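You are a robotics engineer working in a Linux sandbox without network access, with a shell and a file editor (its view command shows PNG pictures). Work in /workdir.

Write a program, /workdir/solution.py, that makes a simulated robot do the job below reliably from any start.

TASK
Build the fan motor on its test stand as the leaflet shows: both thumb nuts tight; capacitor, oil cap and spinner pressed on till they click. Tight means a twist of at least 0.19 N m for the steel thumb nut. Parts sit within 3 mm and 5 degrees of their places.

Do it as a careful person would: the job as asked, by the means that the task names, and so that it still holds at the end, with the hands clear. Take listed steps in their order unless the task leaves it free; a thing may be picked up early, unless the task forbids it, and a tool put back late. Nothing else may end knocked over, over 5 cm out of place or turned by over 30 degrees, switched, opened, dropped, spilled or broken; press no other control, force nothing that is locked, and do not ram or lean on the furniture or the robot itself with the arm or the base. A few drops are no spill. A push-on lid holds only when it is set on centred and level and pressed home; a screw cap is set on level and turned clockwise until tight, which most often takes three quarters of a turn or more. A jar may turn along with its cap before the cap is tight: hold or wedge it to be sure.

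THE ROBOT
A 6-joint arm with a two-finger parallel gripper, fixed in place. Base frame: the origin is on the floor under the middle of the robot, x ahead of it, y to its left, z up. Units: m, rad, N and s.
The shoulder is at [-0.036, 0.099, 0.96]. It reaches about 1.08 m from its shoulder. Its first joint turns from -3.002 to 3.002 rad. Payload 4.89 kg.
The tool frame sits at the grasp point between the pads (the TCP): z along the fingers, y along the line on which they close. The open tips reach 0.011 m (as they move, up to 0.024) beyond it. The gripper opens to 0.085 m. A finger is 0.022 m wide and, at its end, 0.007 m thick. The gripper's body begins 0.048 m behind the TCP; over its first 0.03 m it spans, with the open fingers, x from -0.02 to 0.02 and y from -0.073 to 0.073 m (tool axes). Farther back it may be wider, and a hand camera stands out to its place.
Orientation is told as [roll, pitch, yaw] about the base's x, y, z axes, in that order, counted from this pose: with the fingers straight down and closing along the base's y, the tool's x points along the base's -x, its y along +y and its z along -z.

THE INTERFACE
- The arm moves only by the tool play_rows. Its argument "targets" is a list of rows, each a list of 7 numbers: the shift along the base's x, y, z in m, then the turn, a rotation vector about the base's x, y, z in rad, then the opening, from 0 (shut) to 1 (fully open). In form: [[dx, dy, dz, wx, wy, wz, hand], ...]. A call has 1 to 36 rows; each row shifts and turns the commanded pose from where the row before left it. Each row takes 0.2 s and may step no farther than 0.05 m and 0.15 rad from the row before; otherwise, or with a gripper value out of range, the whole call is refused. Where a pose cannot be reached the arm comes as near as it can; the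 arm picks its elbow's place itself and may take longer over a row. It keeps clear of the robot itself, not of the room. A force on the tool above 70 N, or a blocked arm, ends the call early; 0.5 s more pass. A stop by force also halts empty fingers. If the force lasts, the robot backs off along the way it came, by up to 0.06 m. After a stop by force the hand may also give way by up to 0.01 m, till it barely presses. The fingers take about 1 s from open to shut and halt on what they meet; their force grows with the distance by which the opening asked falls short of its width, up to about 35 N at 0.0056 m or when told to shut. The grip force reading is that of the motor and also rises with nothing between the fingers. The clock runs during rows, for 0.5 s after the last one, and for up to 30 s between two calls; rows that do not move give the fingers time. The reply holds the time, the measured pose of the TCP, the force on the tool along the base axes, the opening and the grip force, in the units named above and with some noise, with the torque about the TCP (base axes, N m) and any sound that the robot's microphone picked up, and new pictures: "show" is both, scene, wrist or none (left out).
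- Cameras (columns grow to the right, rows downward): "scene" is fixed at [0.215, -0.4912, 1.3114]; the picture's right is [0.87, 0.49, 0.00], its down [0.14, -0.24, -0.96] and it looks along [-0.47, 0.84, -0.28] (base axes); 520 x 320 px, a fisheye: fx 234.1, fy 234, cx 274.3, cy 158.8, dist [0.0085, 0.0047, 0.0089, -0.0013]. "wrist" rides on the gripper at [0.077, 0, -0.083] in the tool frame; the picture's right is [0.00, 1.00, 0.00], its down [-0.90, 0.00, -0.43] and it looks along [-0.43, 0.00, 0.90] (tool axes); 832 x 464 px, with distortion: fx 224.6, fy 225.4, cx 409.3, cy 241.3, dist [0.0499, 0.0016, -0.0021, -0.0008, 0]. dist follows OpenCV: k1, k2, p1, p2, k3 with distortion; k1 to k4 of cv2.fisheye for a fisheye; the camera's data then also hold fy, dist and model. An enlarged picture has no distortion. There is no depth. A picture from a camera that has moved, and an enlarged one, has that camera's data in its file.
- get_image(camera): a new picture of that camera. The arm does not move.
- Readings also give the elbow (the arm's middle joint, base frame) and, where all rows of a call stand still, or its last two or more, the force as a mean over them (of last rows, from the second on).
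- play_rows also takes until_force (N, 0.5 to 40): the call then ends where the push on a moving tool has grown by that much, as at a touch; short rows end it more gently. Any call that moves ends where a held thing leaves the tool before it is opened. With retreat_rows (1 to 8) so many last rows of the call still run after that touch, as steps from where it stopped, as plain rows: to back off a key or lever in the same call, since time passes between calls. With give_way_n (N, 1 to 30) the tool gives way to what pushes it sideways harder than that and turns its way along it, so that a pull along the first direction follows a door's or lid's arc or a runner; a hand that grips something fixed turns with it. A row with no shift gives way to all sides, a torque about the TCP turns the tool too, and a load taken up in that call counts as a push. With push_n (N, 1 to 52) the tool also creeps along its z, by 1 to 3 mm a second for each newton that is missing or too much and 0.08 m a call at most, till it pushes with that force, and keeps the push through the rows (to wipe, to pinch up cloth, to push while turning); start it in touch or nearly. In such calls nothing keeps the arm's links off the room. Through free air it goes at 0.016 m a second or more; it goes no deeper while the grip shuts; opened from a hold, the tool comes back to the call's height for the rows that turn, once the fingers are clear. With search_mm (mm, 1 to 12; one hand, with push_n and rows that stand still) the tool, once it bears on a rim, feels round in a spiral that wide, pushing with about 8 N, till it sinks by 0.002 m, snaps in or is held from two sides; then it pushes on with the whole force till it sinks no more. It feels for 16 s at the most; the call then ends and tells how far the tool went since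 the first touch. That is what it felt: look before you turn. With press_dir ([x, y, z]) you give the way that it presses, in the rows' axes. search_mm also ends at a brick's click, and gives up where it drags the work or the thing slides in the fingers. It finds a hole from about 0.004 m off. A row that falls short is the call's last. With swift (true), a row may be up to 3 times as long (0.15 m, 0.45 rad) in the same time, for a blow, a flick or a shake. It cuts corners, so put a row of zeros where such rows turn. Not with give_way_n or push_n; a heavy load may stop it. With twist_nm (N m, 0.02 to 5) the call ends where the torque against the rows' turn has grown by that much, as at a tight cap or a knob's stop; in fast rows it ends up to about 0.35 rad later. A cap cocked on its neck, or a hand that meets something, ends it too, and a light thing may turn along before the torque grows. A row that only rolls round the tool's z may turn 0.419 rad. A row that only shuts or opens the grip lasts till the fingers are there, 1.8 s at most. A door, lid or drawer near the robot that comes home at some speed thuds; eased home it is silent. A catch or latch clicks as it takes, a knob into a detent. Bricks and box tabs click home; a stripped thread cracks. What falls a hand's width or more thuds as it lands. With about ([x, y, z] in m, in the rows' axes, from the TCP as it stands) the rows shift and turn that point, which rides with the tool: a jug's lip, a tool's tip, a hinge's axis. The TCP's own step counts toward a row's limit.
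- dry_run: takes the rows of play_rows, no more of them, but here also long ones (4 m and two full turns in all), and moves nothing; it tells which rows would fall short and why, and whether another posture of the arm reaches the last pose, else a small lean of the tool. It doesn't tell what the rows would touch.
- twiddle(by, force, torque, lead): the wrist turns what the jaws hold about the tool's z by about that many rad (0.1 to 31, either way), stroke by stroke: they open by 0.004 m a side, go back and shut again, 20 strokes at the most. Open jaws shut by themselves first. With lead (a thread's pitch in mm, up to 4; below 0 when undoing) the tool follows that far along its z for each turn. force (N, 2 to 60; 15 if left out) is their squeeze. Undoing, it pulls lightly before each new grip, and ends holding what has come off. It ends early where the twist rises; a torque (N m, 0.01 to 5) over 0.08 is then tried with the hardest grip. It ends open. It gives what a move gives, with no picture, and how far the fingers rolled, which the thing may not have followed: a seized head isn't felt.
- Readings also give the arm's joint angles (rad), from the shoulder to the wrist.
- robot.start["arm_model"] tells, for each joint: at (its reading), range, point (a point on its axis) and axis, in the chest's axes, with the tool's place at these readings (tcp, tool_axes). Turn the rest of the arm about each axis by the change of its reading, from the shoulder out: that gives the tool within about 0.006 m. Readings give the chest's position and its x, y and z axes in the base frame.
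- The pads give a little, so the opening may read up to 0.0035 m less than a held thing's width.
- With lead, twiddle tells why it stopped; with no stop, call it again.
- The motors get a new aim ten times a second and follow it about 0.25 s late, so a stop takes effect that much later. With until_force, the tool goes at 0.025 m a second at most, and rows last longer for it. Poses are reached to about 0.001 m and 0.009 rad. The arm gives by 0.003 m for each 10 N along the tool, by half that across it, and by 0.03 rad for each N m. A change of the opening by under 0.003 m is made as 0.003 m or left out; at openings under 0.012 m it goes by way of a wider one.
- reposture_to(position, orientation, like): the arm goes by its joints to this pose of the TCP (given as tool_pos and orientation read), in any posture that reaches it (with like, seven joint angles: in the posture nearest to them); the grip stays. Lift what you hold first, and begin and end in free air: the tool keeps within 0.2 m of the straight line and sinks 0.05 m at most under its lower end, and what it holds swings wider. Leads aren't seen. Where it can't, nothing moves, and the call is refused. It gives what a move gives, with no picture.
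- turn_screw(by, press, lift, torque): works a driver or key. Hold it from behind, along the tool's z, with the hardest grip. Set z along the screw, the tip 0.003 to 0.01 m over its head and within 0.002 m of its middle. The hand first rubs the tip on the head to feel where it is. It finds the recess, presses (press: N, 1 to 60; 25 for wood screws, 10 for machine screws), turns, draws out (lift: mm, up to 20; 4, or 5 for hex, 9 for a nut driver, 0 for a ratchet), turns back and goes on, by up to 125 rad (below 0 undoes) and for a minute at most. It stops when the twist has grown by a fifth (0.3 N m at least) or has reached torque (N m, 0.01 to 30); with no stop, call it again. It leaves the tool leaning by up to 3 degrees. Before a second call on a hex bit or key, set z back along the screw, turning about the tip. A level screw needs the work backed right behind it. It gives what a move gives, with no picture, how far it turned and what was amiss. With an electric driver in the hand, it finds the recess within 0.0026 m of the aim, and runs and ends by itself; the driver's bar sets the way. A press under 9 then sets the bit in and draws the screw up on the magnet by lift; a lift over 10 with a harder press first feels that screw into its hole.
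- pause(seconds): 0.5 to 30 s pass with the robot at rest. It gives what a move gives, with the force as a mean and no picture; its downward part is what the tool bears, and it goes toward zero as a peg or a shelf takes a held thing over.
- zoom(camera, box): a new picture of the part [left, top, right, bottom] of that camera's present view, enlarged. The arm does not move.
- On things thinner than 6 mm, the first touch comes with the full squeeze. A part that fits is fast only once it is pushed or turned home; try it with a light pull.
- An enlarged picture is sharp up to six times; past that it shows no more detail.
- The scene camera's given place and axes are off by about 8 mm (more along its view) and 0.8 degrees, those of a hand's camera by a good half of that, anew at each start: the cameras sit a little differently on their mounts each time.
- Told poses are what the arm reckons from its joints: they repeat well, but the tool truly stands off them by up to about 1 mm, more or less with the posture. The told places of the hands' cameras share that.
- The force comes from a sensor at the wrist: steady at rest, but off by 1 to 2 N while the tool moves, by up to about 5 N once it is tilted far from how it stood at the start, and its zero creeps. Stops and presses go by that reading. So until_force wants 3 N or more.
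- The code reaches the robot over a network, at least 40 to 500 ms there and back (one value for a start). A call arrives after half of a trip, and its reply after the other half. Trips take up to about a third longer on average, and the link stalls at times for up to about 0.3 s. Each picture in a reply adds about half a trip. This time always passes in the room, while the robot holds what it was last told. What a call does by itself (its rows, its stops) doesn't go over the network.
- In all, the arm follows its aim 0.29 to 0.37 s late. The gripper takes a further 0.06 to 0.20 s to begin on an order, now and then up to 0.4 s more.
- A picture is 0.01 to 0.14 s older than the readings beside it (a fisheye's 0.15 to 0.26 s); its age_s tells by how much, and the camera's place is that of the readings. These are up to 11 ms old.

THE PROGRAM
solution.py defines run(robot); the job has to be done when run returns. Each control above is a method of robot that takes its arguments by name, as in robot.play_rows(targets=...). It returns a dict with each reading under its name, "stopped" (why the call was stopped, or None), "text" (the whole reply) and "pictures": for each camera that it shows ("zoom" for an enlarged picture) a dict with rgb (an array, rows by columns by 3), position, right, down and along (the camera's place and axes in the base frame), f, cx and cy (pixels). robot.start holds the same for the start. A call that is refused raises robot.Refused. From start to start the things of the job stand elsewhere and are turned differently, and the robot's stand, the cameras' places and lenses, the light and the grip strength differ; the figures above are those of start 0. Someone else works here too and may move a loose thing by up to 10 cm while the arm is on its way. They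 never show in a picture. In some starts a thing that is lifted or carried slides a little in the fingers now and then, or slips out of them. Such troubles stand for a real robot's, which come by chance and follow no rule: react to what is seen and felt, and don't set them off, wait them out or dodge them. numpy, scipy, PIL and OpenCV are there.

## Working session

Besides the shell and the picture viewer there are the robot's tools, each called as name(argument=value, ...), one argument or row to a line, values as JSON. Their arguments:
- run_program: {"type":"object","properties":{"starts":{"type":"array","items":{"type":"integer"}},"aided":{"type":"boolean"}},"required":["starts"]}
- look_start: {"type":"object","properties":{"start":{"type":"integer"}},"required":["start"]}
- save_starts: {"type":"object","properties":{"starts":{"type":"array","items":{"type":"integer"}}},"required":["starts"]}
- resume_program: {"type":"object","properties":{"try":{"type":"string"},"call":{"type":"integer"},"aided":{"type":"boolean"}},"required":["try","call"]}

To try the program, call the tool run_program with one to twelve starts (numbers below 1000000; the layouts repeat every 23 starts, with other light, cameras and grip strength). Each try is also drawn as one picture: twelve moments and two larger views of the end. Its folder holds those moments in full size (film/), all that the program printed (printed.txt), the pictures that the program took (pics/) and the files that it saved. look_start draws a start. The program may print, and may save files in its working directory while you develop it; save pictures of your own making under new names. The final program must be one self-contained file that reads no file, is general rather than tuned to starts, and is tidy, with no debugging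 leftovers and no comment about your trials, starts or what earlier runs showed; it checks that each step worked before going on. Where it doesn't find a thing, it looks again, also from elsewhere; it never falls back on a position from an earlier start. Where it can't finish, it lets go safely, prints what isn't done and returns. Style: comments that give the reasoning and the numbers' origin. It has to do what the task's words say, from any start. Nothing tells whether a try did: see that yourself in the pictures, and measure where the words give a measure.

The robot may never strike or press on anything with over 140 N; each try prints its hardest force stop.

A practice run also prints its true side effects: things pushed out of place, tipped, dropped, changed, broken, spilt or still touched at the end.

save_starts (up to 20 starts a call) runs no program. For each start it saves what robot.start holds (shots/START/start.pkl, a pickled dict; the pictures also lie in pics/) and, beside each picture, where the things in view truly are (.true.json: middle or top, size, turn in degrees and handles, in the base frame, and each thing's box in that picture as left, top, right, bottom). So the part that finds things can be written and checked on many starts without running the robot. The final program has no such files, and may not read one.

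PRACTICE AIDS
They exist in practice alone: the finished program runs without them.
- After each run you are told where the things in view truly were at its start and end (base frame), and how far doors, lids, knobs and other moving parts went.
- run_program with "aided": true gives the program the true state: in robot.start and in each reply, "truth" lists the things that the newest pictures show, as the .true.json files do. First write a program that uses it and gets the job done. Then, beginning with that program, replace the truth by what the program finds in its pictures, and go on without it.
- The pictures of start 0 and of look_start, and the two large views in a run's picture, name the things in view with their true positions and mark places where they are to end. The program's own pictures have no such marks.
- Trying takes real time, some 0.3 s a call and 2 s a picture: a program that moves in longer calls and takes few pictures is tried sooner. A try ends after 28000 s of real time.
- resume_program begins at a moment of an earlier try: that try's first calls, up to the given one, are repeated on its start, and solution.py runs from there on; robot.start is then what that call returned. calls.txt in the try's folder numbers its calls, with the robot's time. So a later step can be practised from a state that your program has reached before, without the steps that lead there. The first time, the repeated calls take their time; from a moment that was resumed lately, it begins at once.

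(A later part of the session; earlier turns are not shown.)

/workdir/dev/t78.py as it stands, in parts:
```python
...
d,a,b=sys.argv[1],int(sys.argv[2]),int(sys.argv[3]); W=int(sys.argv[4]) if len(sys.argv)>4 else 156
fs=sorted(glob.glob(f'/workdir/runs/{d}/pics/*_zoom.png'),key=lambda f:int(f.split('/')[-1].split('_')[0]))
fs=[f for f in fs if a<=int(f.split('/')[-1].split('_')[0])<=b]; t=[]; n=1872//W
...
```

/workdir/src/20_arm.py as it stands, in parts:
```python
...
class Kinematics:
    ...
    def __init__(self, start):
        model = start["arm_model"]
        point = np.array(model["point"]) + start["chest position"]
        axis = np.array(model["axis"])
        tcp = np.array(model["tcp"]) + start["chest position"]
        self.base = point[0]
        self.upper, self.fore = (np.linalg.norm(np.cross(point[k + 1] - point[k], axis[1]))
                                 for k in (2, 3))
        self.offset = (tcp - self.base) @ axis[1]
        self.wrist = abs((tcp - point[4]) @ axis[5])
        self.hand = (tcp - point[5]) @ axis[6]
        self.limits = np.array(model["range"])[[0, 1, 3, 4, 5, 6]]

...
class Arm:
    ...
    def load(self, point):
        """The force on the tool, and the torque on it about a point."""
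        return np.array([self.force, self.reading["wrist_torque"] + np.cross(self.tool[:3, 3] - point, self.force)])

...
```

View /tmp/m2.png

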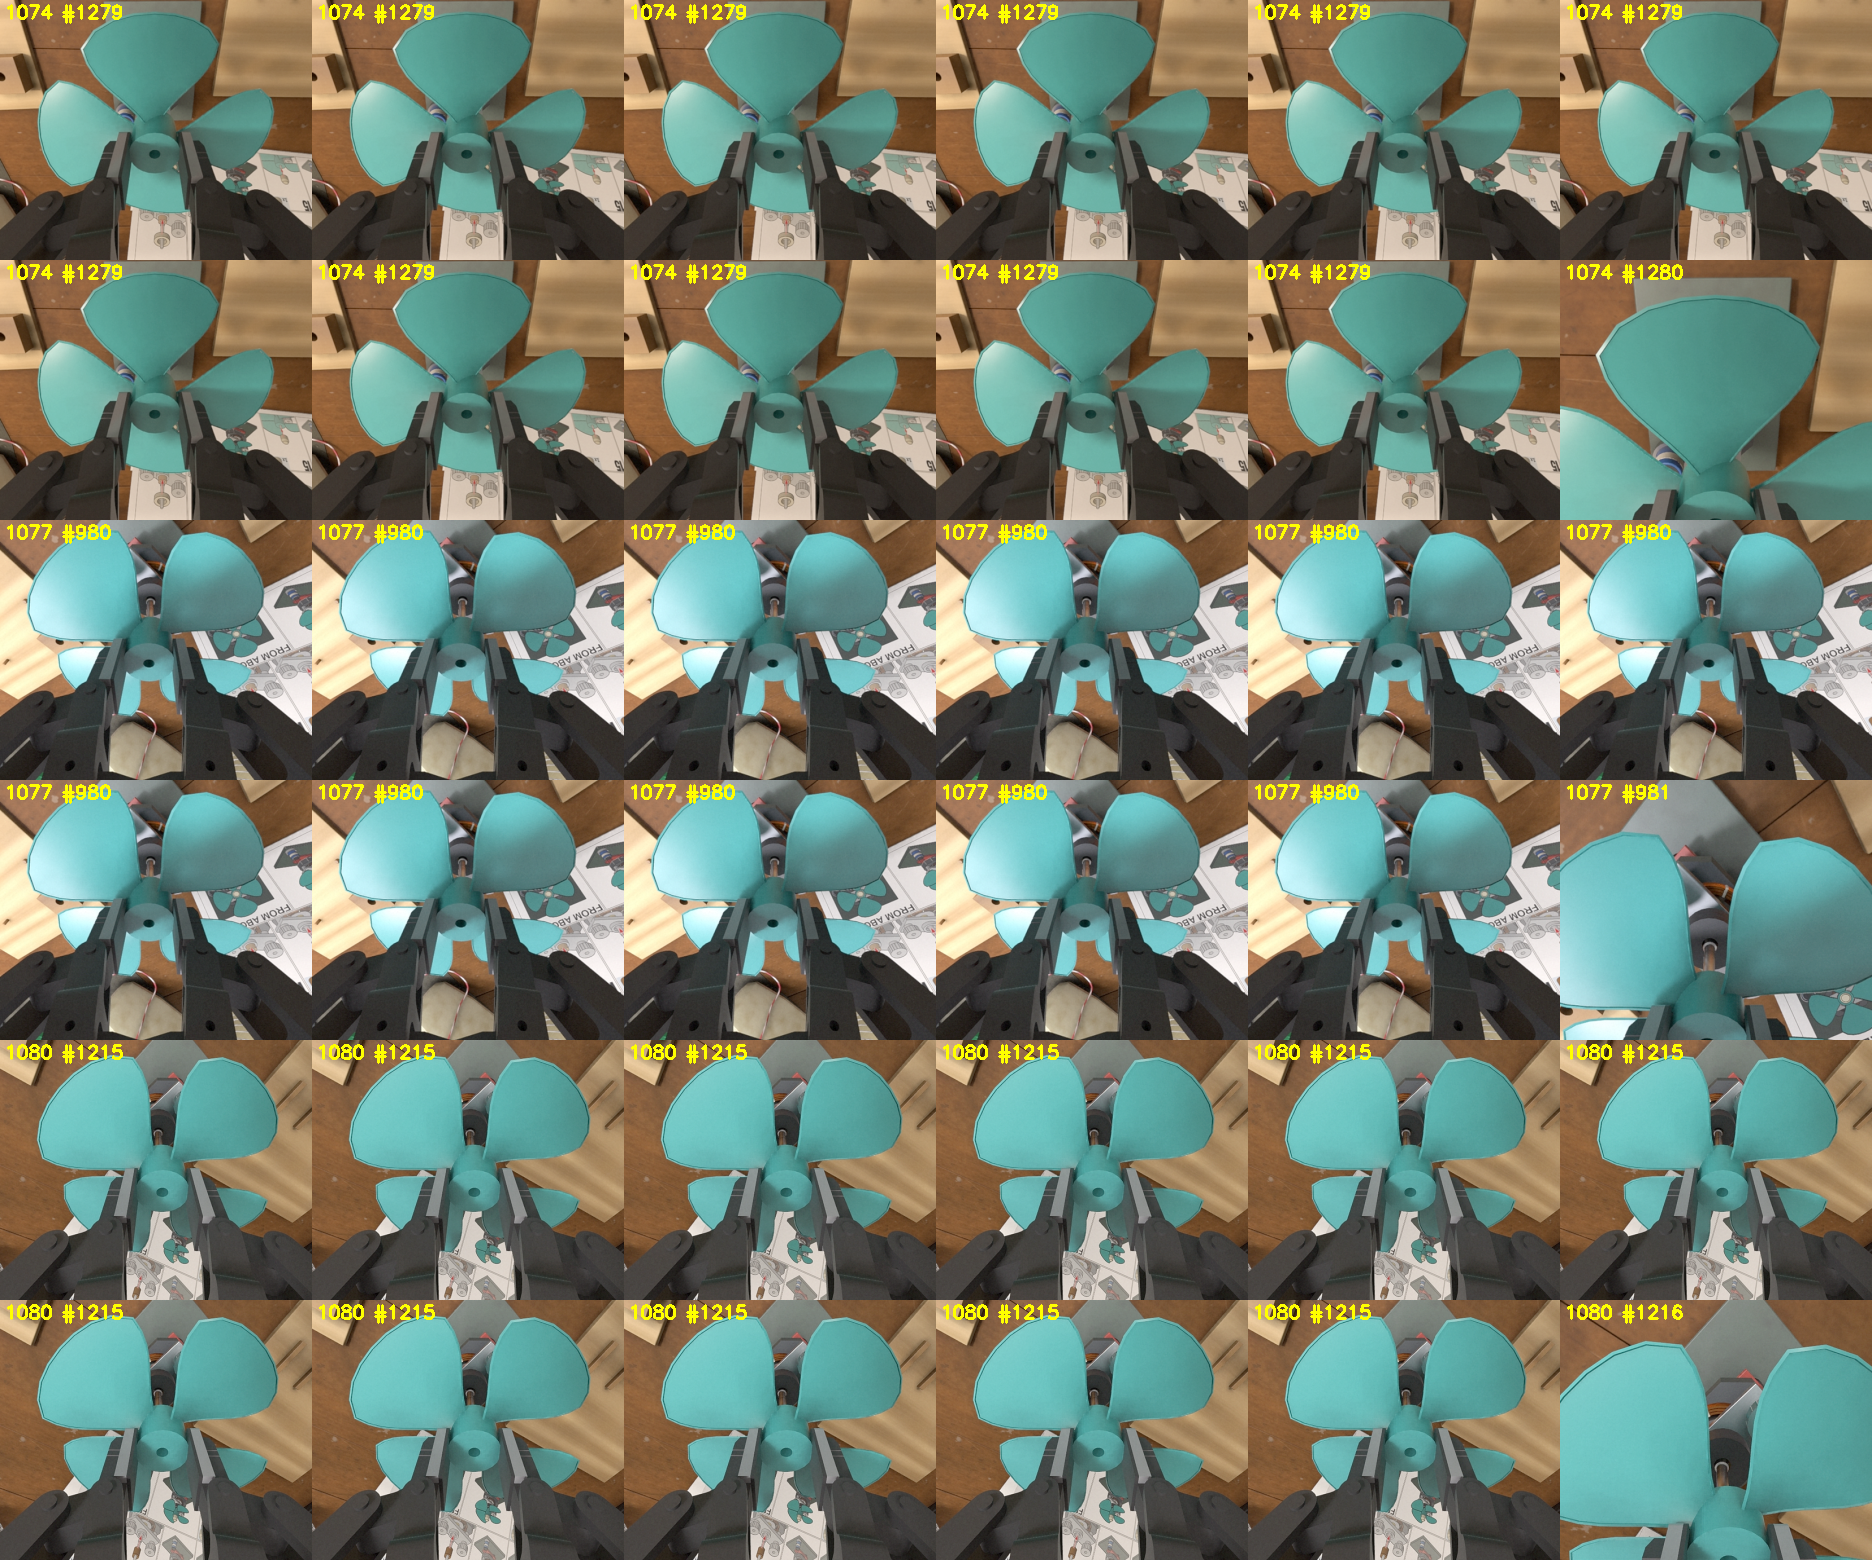

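View /workdir/runs/055_start1080/film.png

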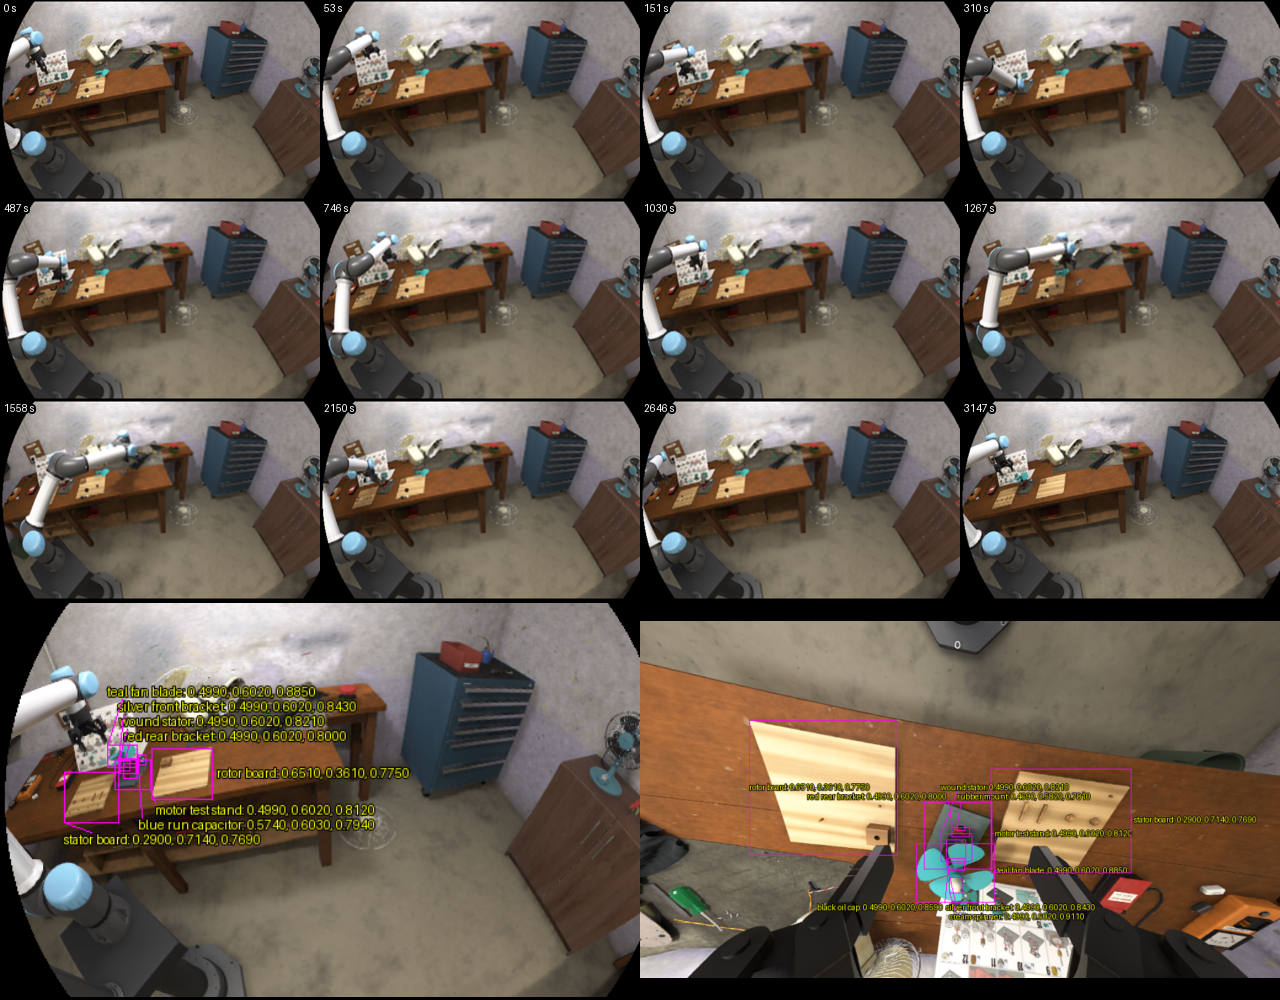

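```bash
cd /workdir; export OMP_NUM_THREADS=1; python3 - <<'E'
import glob,cv2,numpy as np,json
S={1074:(0.532,0.729),1077:(0.584,0.667),1080:(0.499,0.602)}
rows=[]
for s,(x,y) in S.items():
    d='/workdir/runs/055_start%d'%s
    fs=sorted(glob.glob(d+'/pics/*_zoom.png'),key=lambda f:int(f.split('/')[-1].split('_')[0]))
    got=[]
    for f in fs:
        j=json.load(open(f[:-4]+'.json')); v=np.array([x,y,.84])-j['position']
        u=j['cx']+j['f']*(v@j['right'])/(v@j['along']); w=j['cy']+j['f']*(v@j['down'])/(v@j['along'])
        H,W=cv2.imread(f).shape[:2] if not got and f==fs[0] else (H,W)
        if abs(u-W/2)<H*.15 and abs(w-H/2)<H*.15 and .2<np.linalg.norm(v)<.35: got.append(f)
    print(s,[g.split('/')[-1][:-9] for g in got])
    sel=got[-12:] if s!=1080 else [g for g in got if 480<int(g.split('/')[-1][:-9])<1000][:12]
    t=[]
    for g in sel:
        im=cv2.imread(g); h,w=im.shape[:2]; im=cv2.resize(im[:,w//2-int(h*.6):w//2+int(h*.6)],(312,260),interpolation=cv2.INTER_AREA)
        im=np.uint8(255*(im/255.)**.7); cv2.putText(im,'%d #%s'%(s,g.split('/')[-1][:-9]),(4,18),0,.6,(0,255,255),2); t.append(im)
    t+=[0*t[0]]*(12-len(t))
    rows+=[np.hstack(t[:6]),np.hstack(t[6:])]
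cv2.imwrite('/tmp/m3.png',np.vstack(rows))
E
```

```text
1074 ['037', '078', '081', '145', '148', '184', '187', '296', '298', '337', '340', '399', '402', '441', '445', '482', '485', '545', '548', '565', '584', '587', '625', '628', '657', '660', '793', '796', '825', '828', '1151', '1153', '1171', '1183', '1185', '1203', '1225', '1228', '1245', '1258', '1261', '1280', '1291', '1294', '1316', '1327', '1330']
1077 ['043', '076', '080', '143', '146', '181', '184', '219', '223', '255', '258', '293', '297', '334', '338', '370', '374', '409', '412', '433', '447', '450', '524', '547', '550', '581', '584', '681', '684', '713', '716', '840', '843', '864', '876', '879', '898', '925', '928', '945', '960', '963', '981', '992', '995', '1043', '1054', '1057']
1080 ['055', '074', '077', '115', '119', '156', '159', '194', '197', '232', '236', '267', '269', '300', '303', '336', '339', '373', '375', '394', '409', '411', '435', '439', '442', '445', '448', '452', '455', '469', '526', '633', '636', '756', '769', '772', '800', '803', '895', '898', '927', '930', '1046', '1049', '1104', '1117', '1120', '1139', '1160', '1163', '1181', '1194', '1197', '1216', '1227', '1230', '1277', '1288', '1291']
```

View /tmp/m3.png

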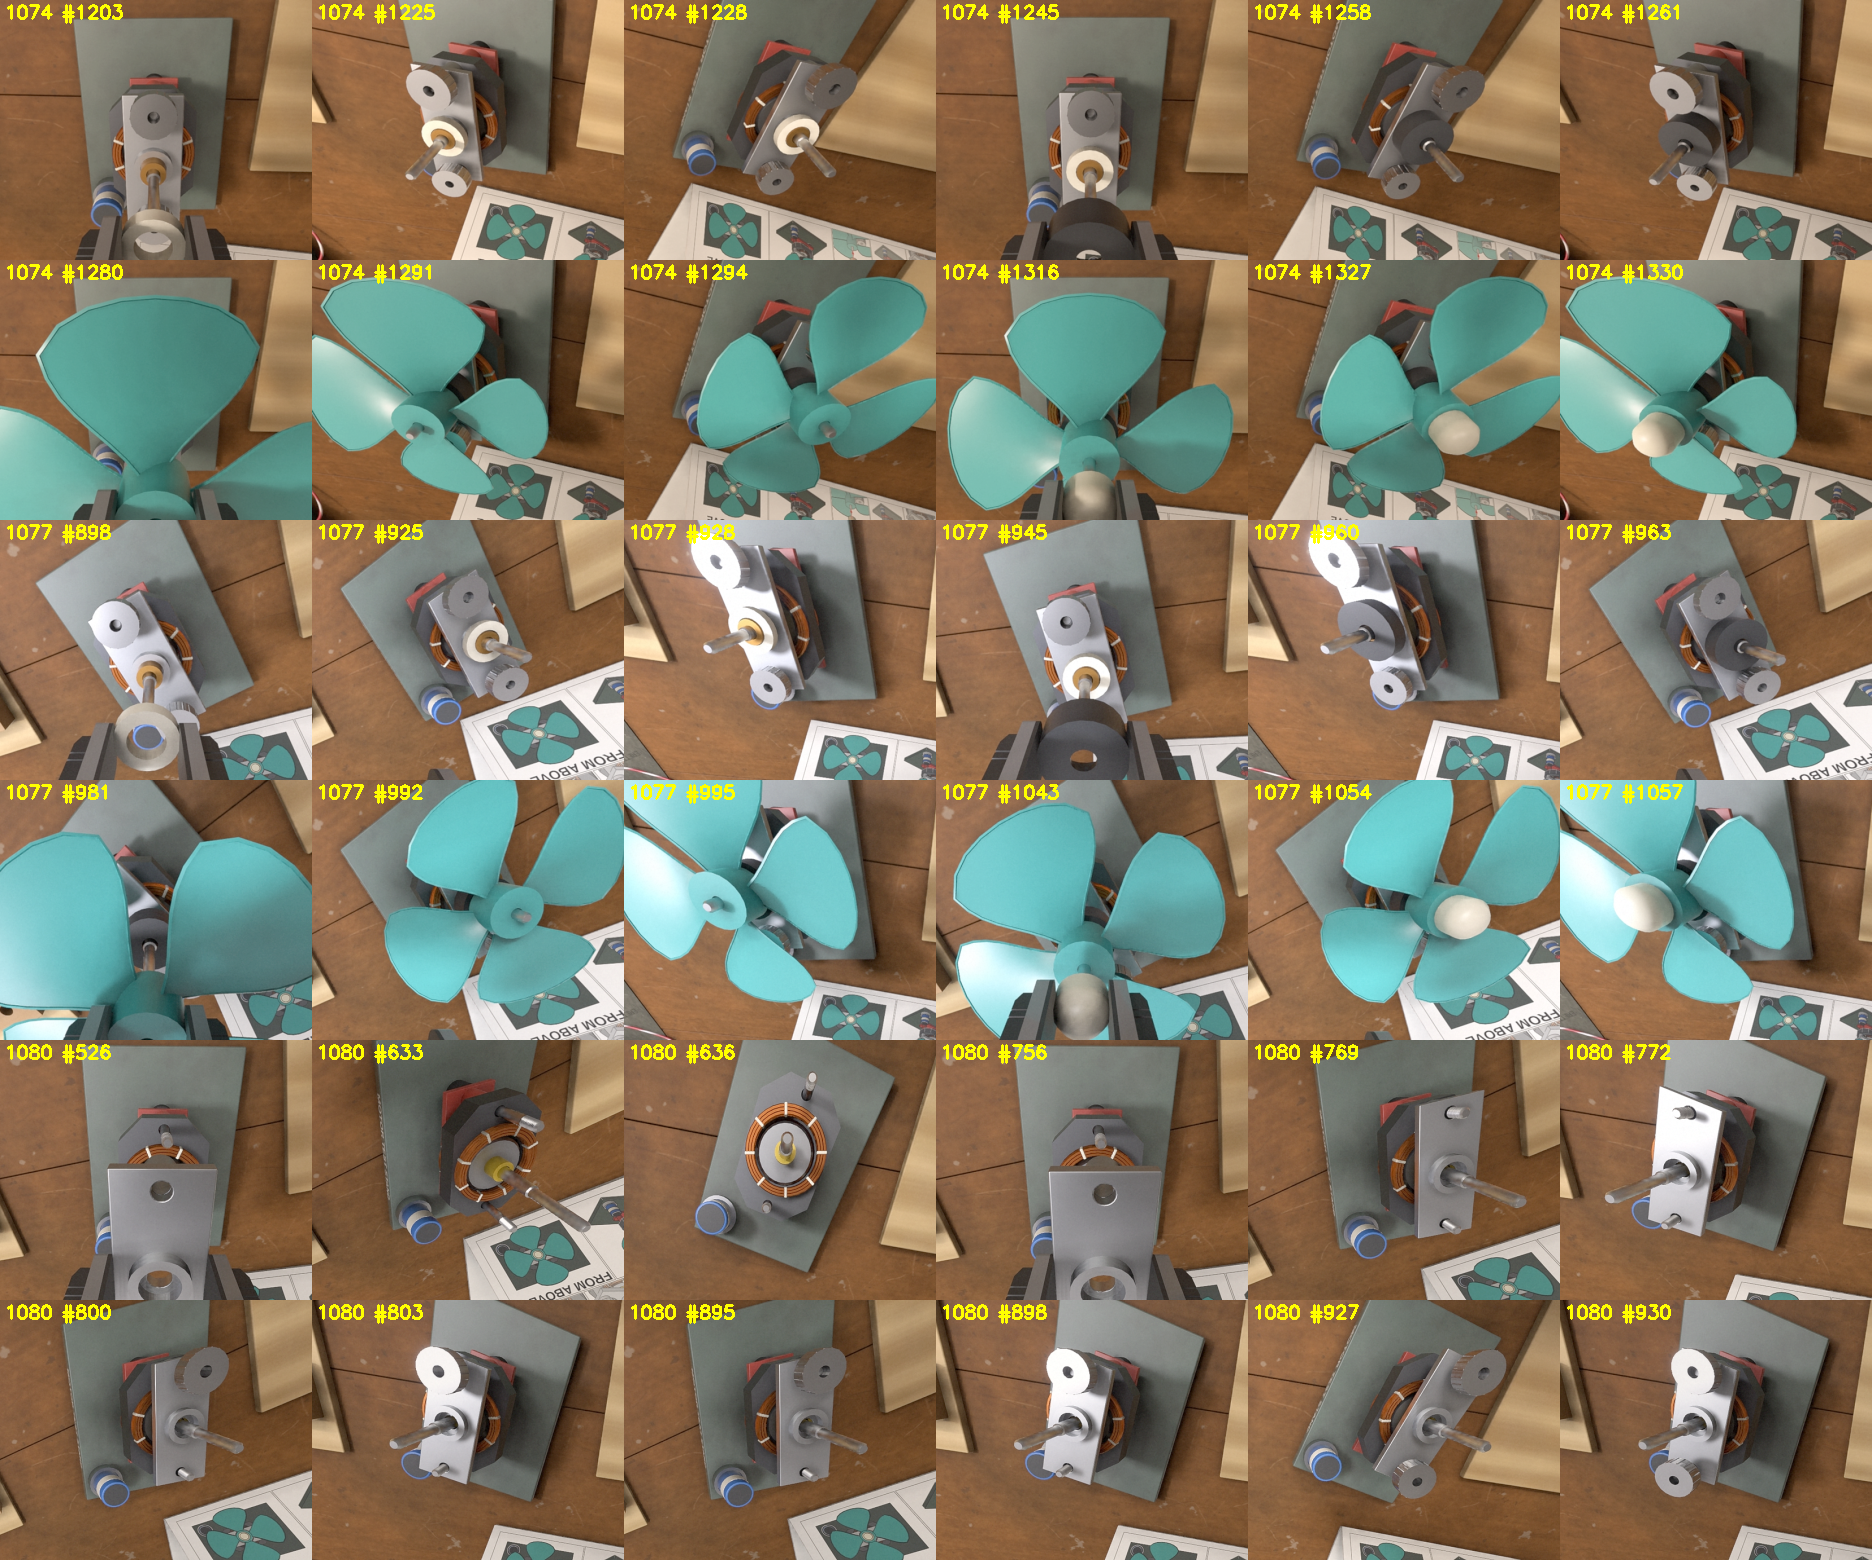

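```bash
cd /workdir; cmp solution.py runs/055_start1083/solution.py && echo "identical to the tested file"; grep -nE "open\(|pickle|truth|imwrite|np\.(load|save)|^import|^from|TODO|debug|trial|start [0-9]" solution.py; grep -l "nothing has shown\|stopped" runs/055_*/printed.txt; wc -l solution.py
```

```text
identical to the tested file
8:from collections import namedtuple
9:from contextlib import suppress
10:from functools import cached_property, lru_cache
12:import cv2
13:import numpy as np
14:from scipy.spatial.transform import Rotation
1181:    def in_the_open(self, point):
1186:        return [seed for seed in super().seeds(kind) if self.in_the_open(seed)]
2381 solution.py
```

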